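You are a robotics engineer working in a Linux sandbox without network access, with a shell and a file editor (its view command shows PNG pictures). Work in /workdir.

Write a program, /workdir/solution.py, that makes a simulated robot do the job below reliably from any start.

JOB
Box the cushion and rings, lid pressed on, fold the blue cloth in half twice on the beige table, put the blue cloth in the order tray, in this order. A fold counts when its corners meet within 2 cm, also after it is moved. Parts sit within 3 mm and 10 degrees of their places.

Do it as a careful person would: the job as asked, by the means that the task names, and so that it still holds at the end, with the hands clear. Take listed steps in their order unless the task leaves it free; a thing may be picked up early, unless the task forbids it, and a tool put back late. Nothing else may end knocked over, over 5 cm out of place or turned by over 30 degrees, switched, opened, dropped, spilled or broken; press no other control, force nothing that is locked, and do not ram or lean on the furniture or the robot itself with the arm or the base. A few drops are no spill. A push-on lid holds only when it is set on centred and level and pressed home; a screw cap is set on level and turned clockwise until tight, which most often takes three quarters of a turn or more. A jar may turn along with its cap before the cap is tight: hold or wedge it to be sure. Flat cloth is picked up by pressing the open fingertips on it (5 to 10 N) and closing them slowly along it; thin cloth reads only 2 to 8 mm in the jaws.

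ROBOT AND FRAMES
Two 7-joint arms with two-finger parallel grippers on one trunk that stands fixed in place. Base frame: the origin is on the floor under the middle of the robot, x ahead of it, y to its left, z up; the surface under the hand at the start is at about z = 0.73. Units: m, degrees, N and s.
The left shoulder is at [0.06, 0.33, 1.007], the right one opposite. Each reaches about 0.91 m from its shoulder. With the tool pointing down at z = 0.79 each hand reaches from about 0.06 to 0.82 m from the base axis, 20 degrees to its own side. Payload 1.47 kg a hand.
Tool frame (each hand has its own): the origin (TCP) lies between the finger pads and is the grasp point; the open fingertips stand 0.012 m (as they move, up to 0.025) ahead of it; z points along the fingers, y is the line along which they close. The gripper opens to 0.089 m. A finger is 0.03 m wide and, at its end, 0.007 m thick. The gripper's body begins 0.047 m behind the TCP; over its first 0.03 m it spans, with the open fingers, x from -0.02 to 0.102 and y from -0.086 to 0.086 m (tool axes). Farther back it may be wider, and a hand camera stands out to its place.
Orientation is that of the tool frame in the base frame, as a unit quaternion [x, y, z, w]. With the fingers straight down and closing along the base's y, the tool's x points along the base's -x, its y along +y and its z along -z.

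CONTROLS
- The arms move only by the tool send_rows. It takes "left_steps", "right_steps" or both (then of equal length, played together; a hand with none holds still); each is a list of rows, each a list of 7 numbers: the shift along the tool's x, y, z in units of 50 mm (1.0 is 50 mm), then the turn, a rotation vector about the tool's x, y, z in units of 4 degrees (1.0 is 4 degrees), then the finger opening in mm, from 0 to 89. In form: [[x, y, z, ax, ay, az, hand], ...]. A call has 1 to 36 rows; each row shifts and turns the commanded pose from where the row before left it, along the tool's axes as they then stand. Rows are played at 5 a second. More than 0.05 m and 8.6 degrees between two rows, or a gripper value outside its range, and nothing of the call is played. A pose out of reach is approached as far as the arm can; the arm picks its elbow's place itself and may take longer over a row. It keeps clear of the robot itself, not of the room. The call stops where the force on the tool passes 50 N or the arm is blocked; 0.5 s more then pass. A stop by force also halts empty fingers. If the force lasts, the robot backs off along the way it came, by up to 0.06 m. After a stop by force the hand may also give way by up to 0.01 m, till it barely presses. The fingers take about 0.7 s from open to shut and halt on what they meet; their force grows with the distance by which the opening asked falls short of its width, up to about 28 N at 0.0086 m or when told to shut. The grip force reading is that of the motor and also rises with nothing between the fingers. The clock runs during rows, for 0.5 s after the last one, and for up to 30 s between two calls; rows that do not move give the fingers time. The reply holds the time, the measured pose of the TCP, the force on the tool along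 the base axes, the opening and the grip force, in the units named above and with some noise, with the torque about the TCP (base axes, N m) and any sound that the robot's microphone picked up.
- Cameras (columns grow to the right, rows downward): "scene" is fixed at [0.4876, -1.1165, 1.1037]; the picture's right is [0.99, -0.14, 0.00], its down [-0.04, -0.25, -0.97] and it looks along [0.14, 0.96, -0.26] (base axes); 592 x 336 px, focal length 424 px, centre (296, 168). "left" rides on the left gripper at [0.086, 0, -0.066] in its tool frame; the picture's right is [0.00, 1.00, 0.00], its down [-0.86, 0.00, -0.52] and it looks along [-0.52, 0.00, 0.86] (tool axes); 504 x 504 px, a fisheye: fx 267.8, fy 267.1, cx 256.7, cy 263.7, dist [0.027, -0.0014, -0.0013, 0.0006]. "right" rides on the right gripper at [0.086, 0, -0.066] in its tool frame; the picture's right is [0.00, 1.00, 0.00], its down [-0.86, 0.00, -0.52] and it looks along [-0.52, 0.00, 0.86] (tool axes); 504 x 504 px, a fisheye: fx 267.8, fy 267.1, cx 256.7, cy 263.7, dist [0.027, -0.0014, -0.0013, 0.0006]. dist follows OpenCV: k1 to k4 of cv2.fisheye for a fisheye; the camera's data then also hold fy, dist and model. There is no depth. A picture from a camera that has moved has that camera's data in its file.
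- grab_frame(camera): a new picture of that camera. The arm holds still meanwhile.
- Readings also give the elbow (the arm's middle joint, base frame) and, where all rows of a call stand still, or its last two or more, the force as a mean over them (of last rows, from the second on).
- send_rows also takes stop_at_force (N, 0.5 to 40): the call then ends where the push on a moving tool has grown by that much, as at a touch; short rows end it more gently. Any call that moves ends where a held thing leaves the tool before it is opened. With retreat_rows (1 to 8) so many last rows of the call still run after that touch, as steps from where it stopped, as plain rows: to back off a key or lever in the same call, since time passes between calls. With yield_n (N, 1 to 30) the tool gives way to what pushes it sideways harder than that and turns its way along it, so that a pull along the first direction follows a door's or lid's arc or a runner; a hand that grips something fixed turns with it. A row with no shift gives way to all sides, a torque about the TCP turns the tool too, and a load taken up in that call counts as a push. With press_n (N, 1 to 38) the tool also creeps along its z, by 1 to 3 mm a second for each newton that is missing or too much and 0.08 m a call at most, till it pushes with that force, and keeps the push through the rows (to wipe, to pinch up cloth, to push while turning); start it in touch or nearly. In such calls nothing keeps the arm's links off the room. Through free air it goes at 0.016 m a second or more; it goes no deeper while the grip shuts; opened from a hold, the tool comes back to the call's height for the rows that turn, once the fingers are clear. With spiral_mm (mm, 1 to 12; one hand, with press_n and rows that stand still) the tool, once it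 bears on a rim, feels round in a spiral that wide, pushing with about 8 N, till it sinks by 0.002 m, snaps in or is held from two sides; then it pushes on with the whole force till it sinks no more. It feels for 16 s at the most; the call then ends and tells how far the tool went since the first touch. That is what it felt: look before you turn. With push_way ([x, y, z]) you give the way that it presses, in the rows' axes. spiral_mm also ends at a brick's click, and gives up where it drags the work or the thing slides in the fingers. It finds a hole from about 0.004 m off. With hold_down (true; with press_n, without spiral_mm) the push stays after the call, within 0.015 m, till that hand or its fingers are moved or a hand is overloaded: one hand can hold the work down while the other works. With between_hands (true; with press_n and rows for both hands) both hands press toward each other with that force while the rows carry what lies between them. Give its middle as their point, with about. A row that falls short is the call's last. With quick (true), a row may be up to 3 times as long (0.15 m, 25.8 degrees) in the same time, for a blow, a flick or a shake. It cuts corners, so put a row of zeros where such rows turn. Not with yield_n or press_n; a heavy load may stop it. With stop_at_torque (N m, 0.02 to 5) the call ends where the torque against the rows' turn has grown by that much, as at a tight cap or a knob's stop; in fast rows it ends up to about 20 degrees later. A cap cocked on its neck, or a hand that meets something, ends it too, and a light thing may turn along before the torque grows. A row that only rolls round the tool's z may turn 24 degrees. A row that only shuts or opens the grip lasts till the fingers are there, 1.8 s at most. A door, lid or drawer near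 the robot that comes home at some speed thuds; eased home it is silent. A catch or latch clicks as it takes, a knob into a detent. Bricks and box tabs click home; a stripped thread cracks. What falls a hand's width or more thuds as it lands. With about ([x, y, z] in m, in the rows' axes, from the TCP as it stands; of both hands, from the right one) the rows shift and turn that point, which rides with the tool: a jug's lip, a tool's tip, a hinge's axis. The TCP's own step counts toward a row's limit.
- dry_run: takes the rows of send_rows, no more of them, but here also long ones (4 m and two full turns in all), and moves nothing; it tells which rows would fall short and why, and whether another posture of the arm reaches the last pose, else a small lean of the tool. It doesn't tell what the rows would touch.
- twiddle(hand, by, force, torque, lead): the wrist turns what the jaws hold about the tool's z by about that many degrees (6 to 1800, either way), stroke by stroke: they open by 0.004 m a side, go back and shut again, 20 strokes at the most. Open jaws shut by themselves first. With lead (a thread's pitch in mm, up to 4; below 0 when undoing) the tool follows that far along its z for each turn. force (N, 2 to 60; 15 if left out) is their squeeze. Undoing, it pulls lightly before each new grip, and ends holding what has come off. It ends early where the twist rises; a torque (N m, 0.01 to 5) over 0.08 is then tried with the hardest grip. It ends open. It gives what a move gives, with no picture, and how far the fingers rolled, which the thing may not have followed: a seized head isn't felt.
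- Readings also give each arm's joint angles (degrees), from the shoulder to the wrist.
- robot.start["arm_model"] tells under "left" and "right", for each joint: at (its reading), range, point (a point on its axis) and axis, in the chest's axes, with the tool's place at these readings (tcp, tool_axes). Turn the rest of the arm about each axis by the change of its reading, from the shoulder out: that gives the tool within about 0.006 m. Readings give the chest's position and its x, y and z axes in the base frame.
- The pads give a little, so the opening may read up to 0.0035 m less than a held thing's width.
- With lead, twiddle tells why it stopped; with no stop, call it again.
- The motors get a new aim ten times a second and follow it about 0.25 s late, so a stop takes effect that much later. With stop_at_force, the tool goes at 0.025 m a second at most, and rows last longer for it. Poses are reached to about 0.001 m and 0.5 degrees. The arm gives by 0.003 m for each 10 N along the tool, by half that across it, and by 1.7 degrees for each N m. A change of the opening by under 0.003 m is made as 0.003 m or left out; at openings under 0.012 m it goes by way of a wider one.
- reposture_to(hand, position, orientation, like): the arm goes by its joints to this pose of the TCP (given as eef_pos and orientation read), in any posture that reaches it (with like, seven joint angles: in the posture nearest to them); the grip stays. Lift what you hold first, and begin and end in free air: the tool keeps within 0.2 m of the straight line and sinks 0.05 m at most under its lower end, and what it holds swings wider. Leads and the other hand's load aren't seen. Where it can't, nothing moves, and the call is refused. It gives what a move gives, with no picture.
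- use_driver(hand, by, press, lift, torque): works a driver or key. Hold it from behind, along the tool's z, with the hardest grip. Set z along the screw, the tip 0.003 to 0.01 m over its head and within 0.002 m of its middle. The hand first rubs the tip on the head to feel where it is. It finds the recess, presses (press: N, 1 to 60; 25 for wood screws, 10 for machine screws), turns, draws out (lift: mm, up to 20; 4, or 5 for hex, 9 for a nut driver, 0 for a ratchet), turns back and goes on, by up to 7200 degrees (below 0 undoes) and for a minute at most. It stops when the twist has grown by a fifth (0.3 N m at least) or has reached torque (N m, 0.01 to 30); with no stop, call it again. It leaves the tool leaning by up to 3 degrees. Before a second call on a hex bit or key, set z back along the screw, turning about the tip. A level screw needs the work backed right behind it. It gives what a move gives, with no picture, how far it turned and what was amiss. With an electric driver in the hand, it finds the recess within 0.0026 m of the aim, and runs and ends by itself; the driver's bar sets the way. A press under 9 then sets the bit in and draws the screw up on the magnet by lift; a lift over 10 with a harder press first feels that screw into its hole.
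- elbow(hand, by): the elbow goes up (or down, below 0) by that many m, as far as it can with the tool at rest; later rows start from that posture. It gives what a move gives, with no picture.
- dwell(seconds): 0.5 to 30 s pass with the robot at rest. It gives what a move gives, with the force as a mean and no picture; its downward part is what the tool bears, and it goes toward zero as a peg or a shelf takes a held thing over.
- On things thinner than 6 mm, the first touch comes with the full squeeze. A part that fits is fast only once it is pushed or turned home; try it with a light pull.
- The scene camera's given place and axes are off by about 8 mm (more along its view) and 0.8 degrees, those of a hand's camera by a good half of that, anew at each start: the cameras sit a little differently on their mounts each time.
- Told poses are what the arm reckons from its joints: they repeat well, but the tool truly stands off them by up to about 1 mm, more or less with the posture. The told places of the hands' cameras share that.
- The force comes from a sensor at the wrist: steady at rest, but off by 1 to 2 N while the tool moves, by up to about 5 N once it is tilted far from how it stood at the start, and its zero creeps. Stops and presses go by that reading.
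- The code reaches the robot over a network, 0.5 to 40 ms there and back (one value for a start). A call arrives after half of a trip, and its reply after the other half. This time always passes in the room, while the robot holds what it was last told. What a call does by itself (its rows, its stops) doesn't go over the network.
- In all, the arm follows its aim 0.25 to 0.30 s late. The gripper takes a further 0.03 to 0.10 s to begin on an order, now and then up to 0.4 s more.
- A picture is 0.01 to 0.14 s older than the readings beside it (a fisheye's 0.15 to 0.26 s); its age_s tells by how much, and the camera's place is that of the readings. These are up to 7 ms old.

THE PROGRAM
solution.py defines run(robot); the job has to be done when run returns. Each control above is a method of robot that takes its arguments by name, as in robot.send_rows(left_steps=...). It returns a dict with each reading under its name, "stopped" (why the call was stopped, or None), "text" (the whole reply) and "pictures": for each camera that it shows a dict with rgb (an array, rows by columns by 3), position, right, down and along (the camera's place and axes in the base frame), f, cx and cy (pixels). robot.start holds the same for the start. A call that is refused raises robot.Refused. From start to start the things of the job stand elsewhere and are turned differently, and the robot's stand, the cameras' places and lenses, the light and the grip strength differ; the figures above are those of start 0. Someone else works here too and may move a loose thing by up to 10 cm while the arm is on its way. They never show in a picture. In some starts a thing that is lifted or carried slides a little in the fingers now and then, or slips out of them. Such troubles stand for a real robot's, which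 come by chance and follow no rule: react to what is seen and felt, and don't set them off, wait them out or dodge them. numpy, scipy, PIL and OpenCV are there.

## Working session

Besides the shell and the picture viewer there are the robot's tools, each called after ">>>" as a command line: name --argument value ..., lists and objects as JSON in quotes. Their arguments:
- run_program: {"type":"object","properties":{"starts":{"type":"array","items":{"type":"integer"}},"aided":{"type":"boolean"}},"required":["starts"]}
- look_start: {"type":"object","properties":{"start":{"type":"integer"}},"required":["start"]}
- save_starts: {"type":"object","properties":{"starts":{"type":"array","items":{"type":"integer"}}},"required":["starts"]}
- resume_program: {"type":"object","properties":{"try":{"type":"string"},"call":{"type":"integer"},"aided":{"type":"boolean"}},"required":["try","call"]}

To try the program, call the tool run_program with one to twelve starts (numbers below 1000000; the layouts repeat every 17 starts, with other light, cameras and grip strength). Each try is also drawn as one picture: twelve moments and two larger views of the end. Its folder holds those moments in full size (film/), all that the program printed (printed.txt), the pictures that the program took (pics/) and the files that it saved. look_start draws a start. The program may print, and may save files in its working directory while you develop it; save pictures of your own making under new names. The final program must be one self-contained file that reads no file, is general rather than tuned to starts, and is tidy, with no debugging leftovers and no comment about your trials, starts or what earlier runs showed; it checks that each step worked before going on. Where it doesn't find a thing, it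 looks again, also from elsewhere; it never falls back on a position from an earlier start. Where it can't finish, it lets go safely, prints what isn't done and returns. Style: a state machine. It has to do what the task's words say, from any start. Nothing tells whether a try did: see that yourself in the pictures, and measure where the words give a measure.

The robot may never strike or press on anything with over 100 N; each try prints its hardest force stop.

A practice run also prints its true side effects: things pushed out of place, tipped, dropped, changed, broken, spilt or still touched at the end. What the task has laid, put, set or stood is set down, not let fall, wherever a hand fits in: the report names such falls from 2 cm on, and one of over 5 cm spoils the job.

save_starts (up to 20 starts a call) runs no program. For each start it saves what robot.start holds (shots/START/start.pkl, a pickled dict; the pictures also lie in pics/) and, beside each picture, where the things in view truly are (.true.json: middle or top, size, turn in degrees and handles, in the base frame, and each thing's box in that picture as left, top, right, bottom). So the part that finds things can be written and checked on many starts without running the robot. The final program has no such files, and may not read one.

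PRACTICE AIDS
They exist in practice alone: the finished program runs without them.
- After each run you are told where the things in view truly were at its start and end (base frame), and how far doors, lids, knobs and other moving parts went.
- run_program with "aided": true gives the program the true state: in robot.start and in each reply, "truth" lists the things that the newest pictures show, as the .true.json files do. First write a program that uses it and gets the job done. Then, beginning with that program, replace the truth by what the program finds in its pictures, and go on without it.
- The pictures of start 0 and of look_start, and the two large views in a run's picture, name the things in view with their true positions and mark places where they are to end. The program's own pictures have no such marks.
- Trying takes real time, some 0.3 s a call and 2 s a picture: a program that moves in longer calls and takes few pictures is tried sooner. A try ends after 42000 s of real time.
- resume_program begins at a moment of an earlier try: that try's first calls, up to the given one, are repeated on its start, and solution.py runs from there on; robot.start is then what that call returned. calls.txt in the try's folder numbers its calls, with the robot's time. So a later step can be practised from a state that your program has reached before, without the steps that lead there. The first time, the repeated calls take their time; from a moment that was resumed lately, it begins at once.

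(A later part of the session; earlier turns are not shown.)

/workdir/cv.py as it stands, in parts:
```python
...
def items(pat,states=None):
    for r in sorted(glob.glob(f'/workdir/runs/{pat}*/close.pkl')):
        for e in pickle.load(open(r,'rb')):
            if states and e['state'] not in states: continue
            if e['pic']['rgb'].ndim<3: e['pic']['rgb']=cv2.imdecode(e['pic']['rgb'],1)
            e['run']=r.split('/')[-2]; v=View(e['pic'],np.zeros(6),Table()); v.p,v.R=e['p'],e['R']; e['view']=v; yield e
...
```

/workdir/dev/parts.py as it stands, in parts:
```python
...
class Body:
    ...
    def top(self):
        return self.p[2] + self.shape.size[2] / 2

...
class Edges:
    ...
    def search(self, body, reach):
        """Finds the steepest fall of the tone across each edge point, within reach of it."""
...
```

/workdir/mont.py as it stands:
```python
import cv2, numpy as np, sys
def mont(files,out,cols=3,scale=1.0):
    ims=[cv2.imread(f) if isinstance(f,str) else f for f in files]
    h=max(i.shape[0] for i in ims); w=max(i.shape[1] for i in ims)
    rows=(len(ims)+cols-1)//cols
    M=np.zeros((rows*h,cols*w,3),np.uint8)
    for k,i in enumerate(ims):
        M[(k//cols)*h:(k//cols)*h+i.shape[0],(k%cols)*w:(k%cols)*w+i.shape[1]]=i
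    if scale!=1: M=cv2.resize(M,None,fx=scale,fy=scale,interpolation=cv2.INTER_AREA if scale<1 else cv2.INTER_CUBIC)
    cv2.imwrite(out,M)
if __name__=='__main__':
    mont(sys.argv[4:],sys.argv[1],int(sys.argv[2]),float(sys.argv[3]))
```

```bash
cd /workdir && cat an2.py | head -30; python3 an2.py 099 2>&1 | tail -12 | cut -c1-170;  python3 an2.py 105 2>&1 | tail -12 | cut -c1-170
```

```text
import sys,glob,pickle,re,numpy as np
mm=lambda v:(np.asarray(v)*1000).round().astype(int).tolist()
for d in sorted(glob.glob(f'runs/{sys.argv[1]}*')):
    try: R=pickle.load(open(d+'/rec.pkl','rb'))
    except: continue
    l=re.search(r'lane \[(.*?)\] tray \[(.*?)\] \[(.*?)\] (\S+)',open(d+'/log.txt').read())
    D={}
    for r in R:
        if r['state']=='deliver': D.setdefault(r['tag'],r)
    if 'landed' not in D:
        if l: print(d[-2:],l.group(2),l.group(4))
        continue
    out=[]; P=D['before']['pairs']
    for k in ('pinched','landed'):
        r=D[k]; v=(r['tips']['left']-r['C'].mean(0))[:2]; a=np.arctan2(v[1],v[0]); u=np.array([np.cos(a),np.sin(a)]); w=np.array([-u[1],u[0]])
        out.append((np.degrees(a),np.linalg.norm(v),np.array([[(r['C'][b]-r['C'][c])[:2]@u,(r['C'][b]-r['C'][c])[:2]@w,(r['C'][b]-r['C'][c])[2]] for c,b in P]),r['tips']['left'][:2]))
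    print(d[-2:],l.group(2),l.group(4),f"turn {out[0][0]:.0f}->{out[1][0]:.0f} len {mm(out[0][1])}->{mm(out[1][1])} from {out[0][3].round(2)} shift(along,across,z)",mm(out[1][2]-out[0][2]))
70 0.488 0.531 64.7
71 0.381 0.443 80.2
72 0.433 0.497 73.4 turn -58->-20 len 22->21 from [0.45 0.24] shift(along,across,z) [[1, 0, 0], [2, -3, 1], [3, -8, -1]]
73 0.529 0.462 4.1
74 0.448 0.414 58.5 turn -66->-63 len 23->25 from [0.44 0.15] shift(along,across,z) [[9, -3, 13], [10, -3, 13], [12, -7, 13]]
75 0.44  0.487 75.7 turn -67->87 len 20->23 from [0.47 0.24] shift(along,across,z) [[103, 58, 16], [109, 58, 17], [113, 72, 15]]
76 0.528 0.437 67.1 turn -71->-65 len 17->18 from [0.54 0.19] shift(along,across,z) [[-6, 5, -10], [2, -7, 1], [0, 1, 0]]
77 0.372 0.398 87.3
78 0.383 0.494 85.2 turn -68->-56 len 20->19 from [0.44 0.26] shift(along,across,z) [[-3, -2, 7], [-1, -9, 4], [-1, -9, 7]]
79 0.435 0.386 82.0
80 0.413 0.264 63.7
81 0.418 0.538 68.5 turn -57->-29 len 22->21 from [0.42 0.27] shift(along,across,z) [[-1, -5, 5], [0, -8, 5], [1, -12, 6]]
82 0.436 0.456 79.4
83 0.443 0.504 0.0 turn -58->-10 len 20->20 from [0.48 0.27] shift(along,across,z) [[0, -2, 2], [-1, -4, 4], [-1, -7, 6]]
84 0.443 0.504 4.4 turn -61->1 len 20->19 from [0.5  0.26] shift(along,across,z) [[1, -2, 1], [5, -12, 0], [4, -10, 0]]
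85 0.428 0.356 77.3 turn -66->-16 len 20->18 from [0.43 0.09] shift(along,across,z) [[1, -1, 1], [4, -10, 1], [6, -14, 0]]
86 0.417 0.433 16.4 turn -64->-5 len 20->21 from [0.46 0.17] shift(along,across,z) [[1, -1, 0], [2, -5, 0], [1, -10, -1]]
87 0.478 0.537 63.9 turn -78->-38 len 17->15 from [0.46 0.25] shift(along,across,z) [[1, -8, -1], [2, -7, 1], [6, -14, 1]]
88 0.382 0.446 81.0
90 0.539 0.471 3.8 turn -73->-9 len 20->16 from [0.57 0.23] shift(along,across,z) [[-2, -5, 5], [9, -12, 7], [2, -7, 5]]
91 0.447 0.418 58.1
92 0.443 0.496 74.9
93 0.526 0.447 67.0 turn -72->-39 len 20->19 from [0.53 0.17] shift(along,across,z) [[1, -9, -2], [2, -9, -3], [2, -10, -3]]
```

```bash
cd /workdir && python3 - <<'E'
from cv import *
L=[]
for e in items('121',['tray4']):
    im=e['view'].rgb[40:400,70:450,::-1]; im=cv2.convertScaleAbs(im,alpha=130/im.mean()); C=e['C']
    cv2.putText(im,e['run'][-3:].strip('t')+' %d'%(max(np.linalg.norm((a-b)[:2]) for a in C for b in C)*1000),(5,25),0,0.9,(0,255,255),2); L.append(im)
print(len(L)); mont(L,'v/a.png',6,0.68)
E
```

```text
11
```

View /workdir/v/a.png

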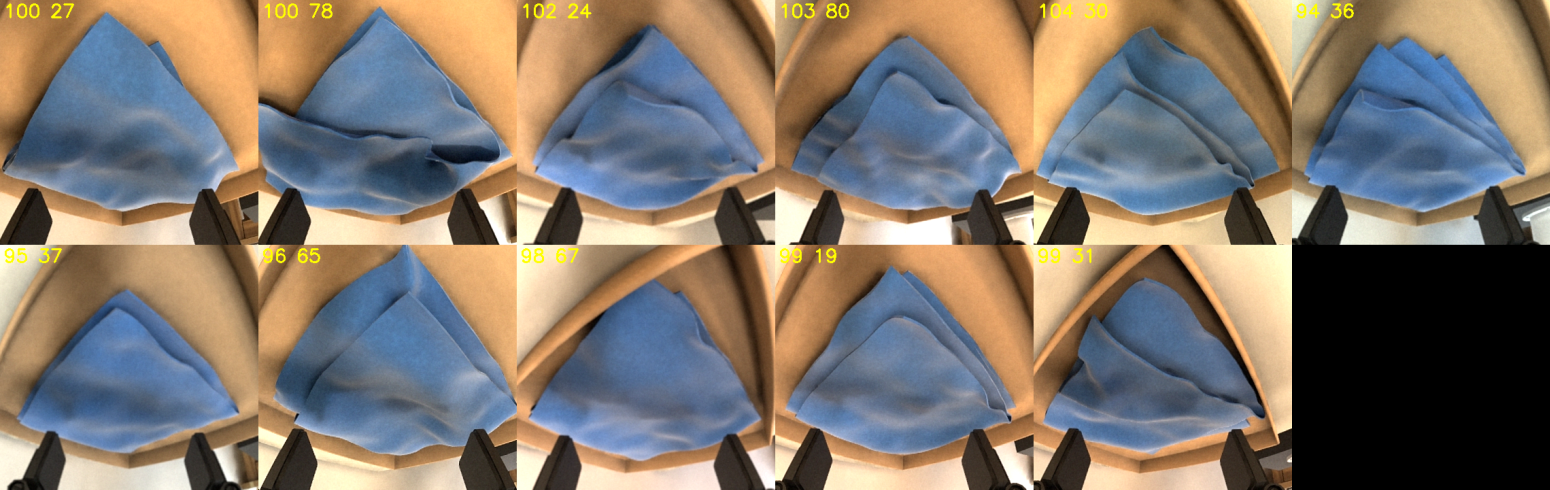

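```bash
cd /workdir && python3 - <<'E'
import glob,re
for n in ('088','093','099','105'):
  for f in sorted(glob.glob(f'runs/{n}_*/log.txt')):
    L=[l for l in open(f).read().split('\n') if 'delive ' in l and 'XY' in l]
    if L: print(f[5:16],' '.join(l.split()[2][:3]+':'+'/'.join(re.search(r'XY (\d+) 3D (\d+)',l).groups()) for l in L))
E
cat dl3.py | head -20; grep -l "delive" runs/0[5-9]*/log.txt | cut -c6-8 | uniq -c | tr '\n' ' '
```

```text
099_start72 bef:13/19 pin:6/35 dro:11/23 iro:13/21 iro:12/20 fin:12/20
099_start74 bef:14/20 pin:19/36 dro:17/26 iro:17/22 bef:16/22 pin:20/41 dro:19/31 iro:17/27 bef:17/27 pin:27/47 dro:22/32 iro:33/34 bef:33/35 pin:20/34 dro:32/33 iro:33/33 bef:34/34 pin:25/30 dro:28/28 iro:33/33 bef:34/34 pin:27/28 dro:199/199 iro:205/205 iro:208/208 fin:208/208
099_start75 bef:9/15 pin:12/35 dro:167/167 iro:169/169 iro:170/170 fin:170/170
099_start76 bef:19/19 pin:23/41 dro:18/20 iro:21/21 bef:18/20 pin:9/37 dro:20/22 iro:21/22 iro:23/23 fin:23/23
099_start78 bef:9/21 pin:27/52 dro:13/26 iro:12/24 bef:12/23 pin:20/35 dro:17/26 iro:18/24 bef:6/14 pin:9/37 dro:10/30 iro:7/17 iro:8/12 fin:8/12
099_start81 bef:18/19 pin:8/28 dro:25/25 iro:26/26 iro:27/27 fin:27/27 bef:16/19 pin:14/37 dro:16/41 iro:14/19 iro:14/15 fin:14/15
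105_start83 bef:16/16 pin:15/21 dro:21/24 iro:40/40 iro:42/42 iro:43/43 fin:43/43 bef:16/24 pin:12/31 dro:14/29 iro:18/22 iro:19/23 iro:19/22 fin:19/22
105_start84 bef:20/27 pin:21/33 dro:19/43 iro:32/32 iro:32/32 iro:33/33 fin:33/33
105_start85 bef:16/17 pin:13/47 dro:20/43 iro:28/31 iro:29/31 iro:28/29 fin:28/29
105_start86 bef:14/19 pin:15/33 dro:21/30 iro:24/24 iro:24/24 iro:25/25 fin:25/25
105_start87 bef:18/22 pin:16/37 dro:5/39 iro:16/30 iro:14/28 iro:16/26 fin:16/26
105_start90 bef:14/18 pin:14/52 dro:42/45 iro:47/50 iro:51/52 iro:51/52 fin:51/52
105_start93 bef:8/13 pin:7/36 dro:4/22 iro:13/17 iro:14/19 iro:13/16 fin:13/16
import sys,glob,pickle,numpy as np
mm=lambda v:(np.asarray(v)*1000).round().astype(int).tolist()
for run in sys.argv[1:]:
  for d in sorted(glob.glob(f'runs/{run}*')):
    try: R=pickle.load(open(d+'/rec.pkl','rb'))
    except: continue
    s=''
    for r in R:
        if r['state']=='deliver':
            C=r['C']; s+=f" {r['tag']} {mm(np.linalg.norm((C[:,None]-C[None])[...,:2],axis=2).max())}/{mm(np.linalg.norm((C[:,None]-C[None]),axis=2).max())}"
    if s: print(d[5:],s)
      1 054       1 055       1 056       1 057       1 058       1 059       1 060       1 061       1 062       1 063       1 066       1 067       1 068       8 069       1 074       1 075       1 079       7 080       1 087       1 092       1 096       7 097       6 099 
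```

```bash
cd /workdir && python3 dl3.py 069 080 097 | sed 's/before/b/g;s/pinched/p/g;s/landed/l/g;s/dropped/d/g;s/final/f/g;s/let_go/g/g'; grep -h "delive \(before\|final\)" runs/{080,097}_*/log.txt | cut -c17-80 | paste - - | cut -c1-150
```

```text
069_start34  b 18/24 p 18/26 l 20/26 d 22/28 f 22/28
069_start36  b 25/25 p 25/25 l 29/32 d 30/32 f 30/32
069_start37  b 23/24 p 26/26 l 26/27 d 26/26 f 26/26
069_start38  b 24/29 p 26/31 l 21/22 d 21/22 f 21/22
069_start39  b 30/32 p 28/32 l 18/23 d 18/23 f 18/23
069_start41  b 18/23 p 15/24 l 15/20 d 15/20 f 15/20 b 25/28 p 25/28 l 26/26 d 25/25 f 25/25
069_start42  b 13/17 p 13/15 l 18/18 d 17/18 f 17/18
069_start44  b 30/37 p 30/34 l 8/22 d 9/24 f 9/24
080_start46  b 16/20 p 20/21 l 16/21 d 18/23 f 18/23
080_start49  b 30/31 p 30/31 l 28/28 d 28/28 f 28/28
080_start51  b 17/19 p 19/20 l 23/23 d 22/22 f 22/22
080_start52  b 45/46 p 55/56 l 58/59 d 57/58 f 57/58
080_start54  b 41/43 p 42/45 l 44/46 d 44/46 f 44/46
080_start55  b 26/27 p 32/32 l 32/32 d 31/31 f 31/31
080_start56  b 47/47 p 54/54 l 52/52 d 52/52 f 52/52
097_start58  stroked 23/27 stroked 23/28 stroked 23/27 stroked 26/31 stroked 24/29 stroked 24/29
097_start59  stroked 13/18 b 13/17 p 16/42 l 187/189 d 212/212 stroked 215/215 ironed 215/215 stroked 217/217 ironed 216/216 f 216/216
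097_start64  stroked 10/25 stroked 13/25 stroked 12/25 stroked 11/25 stroked 14/25 stroked 12/25 stroked 12/25 stroked 13/25
097_start65  stroked 14/16 stroked 14/19 b 14/17 p 18/19 l 73/73 d 74/74 stroked 75/75 ironed 75/75 stroked 72/72 ironed 73/73 f 73/73
097_start66  stroked 10/16 b 10/18 p 10/33 l 8/34 d 9/22 stroked 12/13 ironed 12/13 stroked 12/12 ironed 12/12 f 12/12
097_start67  stroked 12/18 stroked 11/17 stroked 12/19 stroked 11/18 stroked 10/16 stroked 12/18 stroked 13/19 b 9/15 p 11/44 l 192/195 d 220/221 stroked 222/223 ironed 222/223 stroked 225/226 ironed 225/225 f 225/225
097_start69  stroked 100/100 b 110/110 p 86/91 l 85/92 d 115/115 stroked 114/115 ironed 113/114 stroked 118/118 ironed 119/119 f 119/119
before   -7,2,4 -9,13,12 -5,14,13 XY 16 3D 20	final    -3,-4,0 -17,-2,13 -18,3,14 XY 18 3D 23
before   -5,4,-2 -12,27,9 -7,19,1 XY 30 3D 31	final    -8,-16,3 -27,-7,5 -19,-4,-1 XY 28 3D 28
before   2,0,2 14,7,4 1,17,9 XY 17 3D 19	final    7,6,0 4,22,-2 -13,13,3 XY 22 3D 22
before   3,-4,2 -1,13,6 -8,40,10 XY 45 3D 46	final    -2,3,3 -20,-9,11 -43,-37,12 XY 57 3D 58
before   -3,10,-1 -7,9,13 -4,41,13 XY 41 3D 43	final    -6,11,2 -8,11,17 -38,23,13 XY 44 3D 46
before   1,3,3 6,21,16 -12,23,3 XY 26 3D 27	final    -4,1,2 -22,13,14 -31,-3,4 XY 31 3D 31
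before   4,3,11 -4,31,8 -12,45,2 XY 47 3D 47	final    -6,4,7 -33,0,6 -52,-6,1 XY 52 3D 52
before   -4,1,0 -13,4,1 -8,7,13 XY 13 3D 17	final    -164,-120,4 -182,-117,6 -178,-115,13 XY 216 3D 216
before   6,0,2 6,13,8 4,-1,17 XY 14 3D 17	final    -32,17,-2 -64,35,0 -68,28,5 XY 73 3D 73
before   4,-2,1 8,2,16 -1,6,11 XY 10 3D 18	final    5,5,0 9,-1,8 -1,6,10 XY 12 3D 12
before   -5,4,0 -8,1,6 -6,1,14 XY 9 3D 15	final    -182,-111,-7 -191,-119,-7 -186,-123,1 XY 225 3D 225
before   11,-17,0 106,30,5 9,-13,1 XY 110 3D 110	final    11,-16,0 118,11,8 11,-22,0 XY 119 3D 119
```

```bash
cd /workdir && (python3 an2.py 069; python3 an2.py 080; python3 an2.py 110) | grep turn | cut -c1-170; python3 - <<'E'
import glob,cv2
from mont import mont
L=[]
for d in sorted(glob.glob('runs/069_*')+glob.glob('runs/080_*')):
    if 'delive final' in open(d+'/log.txt').read():
        im=cv2.imread(sorted(glob.glob(d+'/top*.png'))[-1])[90:390,110:410]; cv2.putText(im,d[-2:],(5,25),0,0.9,(0,255,255),2); L.append(im)
mont(L,'v/a.png',8,0.62)
E
```

```text
34 0.436 0.354 77.4 turn 41->120 len 173->178 from [ 0.49 -0.03] shift(along,across,z) [[4, -5, 2], [5, -8, 0], [6, -8, -1]]
36 0.476 0.527 63.8 turn 56->114 len 166->172 from [0.48 0.15] shift(along,across,z) [[6, -3, -1], [4, 1, 4], [8, -4, 3]]
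37 0.382 0.451 80.5 turn 43->124 len 178->177 from [0.47 0.11] shift(along,across,z) [[8, -8, -1], [13, -8, -4], [13, -8, -2]]
38 0.43  0.498 73.3 turn 42->115 len 176->179 from [0.48 0.13] shift(along,across,z) [[6, -9, 6], [10, -18, -3], [12, -18, 1]]
39 0.539 0.475 4.3 turn 44->134 len 185->188 from [0.5  0.12] shift(along,across,z) [[5, -6, 1], [8, -12, -2], [9, -10, -1]]
41 0.441 0.497 75.4 turn 45->121 len 192->195 from [0.45 0.09] shift(along,across,z) [[-4, 5, -1], [4, -1, -1], [-1, -2, -1]]
42 0.539 0.442 66.9 turn 50->110 len 184->187 from [0.51 0.09] shift(along,across,z) [[0, -3, 3], [6, -7, -5], [5, -6, -4]]
44 0.388 0.489 85.9 turn 46->134 len 165->171 from [0.45 0.1 ] shift(along,across,z) [[22, -3, 4], [32, 3, 7], [28, 5, 1]]
46 0.415 0.271 64.0 turn 36->111 len 179->183 from [ 0.46 -0.1 ] shift(along,across,z) [[1, -4, -2], [2, -4, 6], [2, -4, 6]]
49 0.433 0.504 0.0 turn 41->132 len 177->181 from [0.47 0.12] shift(along,across,z) [[-5, 12, 6], [4, -4, -1], [2, -3, 0]]
51 0.43  0.353 77.2 turn 43->115 len 182->185 from [0.47 0.01] shift(along,across,z) [[0, -8, -1], [4, -12, -5], [4, -8, -2]]
52 0.417 0.443 16.3 turn 44->157 len 181->179 from [0.46 0.07] shift(along,across,z) [[3, 2, 2], [7, 0, 7], [2, 5, 4]]
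54 0.376 0.444 80.3 turn 51->123 len 180->182 from [0.46 0.13] shift(along,across,z) [[7, -10, 1], [12, -11, 4], [11, -12, -1]]
55 0.427 0.497 73.1 turn 43->123 len 178->181 from [0.47 0.12] shift(along,across,z) [[2, 0, 0], [6, -2, -2], [5, -2, 1]]
56 0.533 0.476 4.7 turn 44->133 len 186->189 from [0.51 0.12] shift(along,across,z) [[3, 0, -2], [5, -5, 1], [3, -4, 3]]
92 0.443 0.496 74.9 turn 55->126 len 178->180 from [0.45 0.15] shift(along,across,z) [[-1, 5, 1], [-1, 11, -3], [-2, 7, 0]]
```

View /workdir/v/a.png

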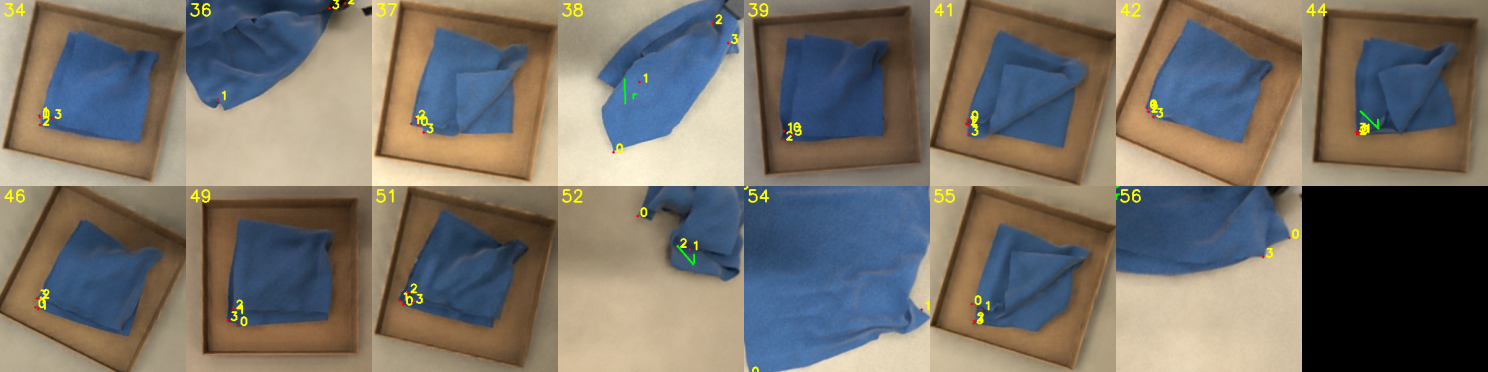

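```bash
cd /workdir
python3 - <<'E'
import glob,cv2,re
from mont import mont
L=[]
for d in sorted(glob.glob('runs/121_*')):
    T=open(d+'/log.txt').read().split('\n'); last=None
    for i,l in enumerate(T):
        m=re.search(r'observe top(\d+)',l)
        if m: last=int(m.group(1)); q=re.search(r'quad (.*)',l)
        if l=='first fold':
            r=[x for x in T[i+1:i+22] if 'first_ ironed' in x]
            j=next((k for k in range(i+1,len(T)) if T[k]=='size up'),len(T)); r=[x for x in T[i+1:j] if 'first_ ironed' in x]
            if len(r)<2: continue
            im=cv2.imread(f'{d}/top{last:02d}.png')[50:450,60:460]; cv2.putText(im,d[-3:].strip('t')+' '+' '.join(r[-1].split()[3:5]),(5,22),0,0.75,(0,0,200),2); cv2.putText(im,q.group(1).replace(',',''),(5,392),0,0.65,(0,0,200),2); L.append(im)
mont(L,'v/a.png',5,0.76)
E
```

```text
(no output)
```

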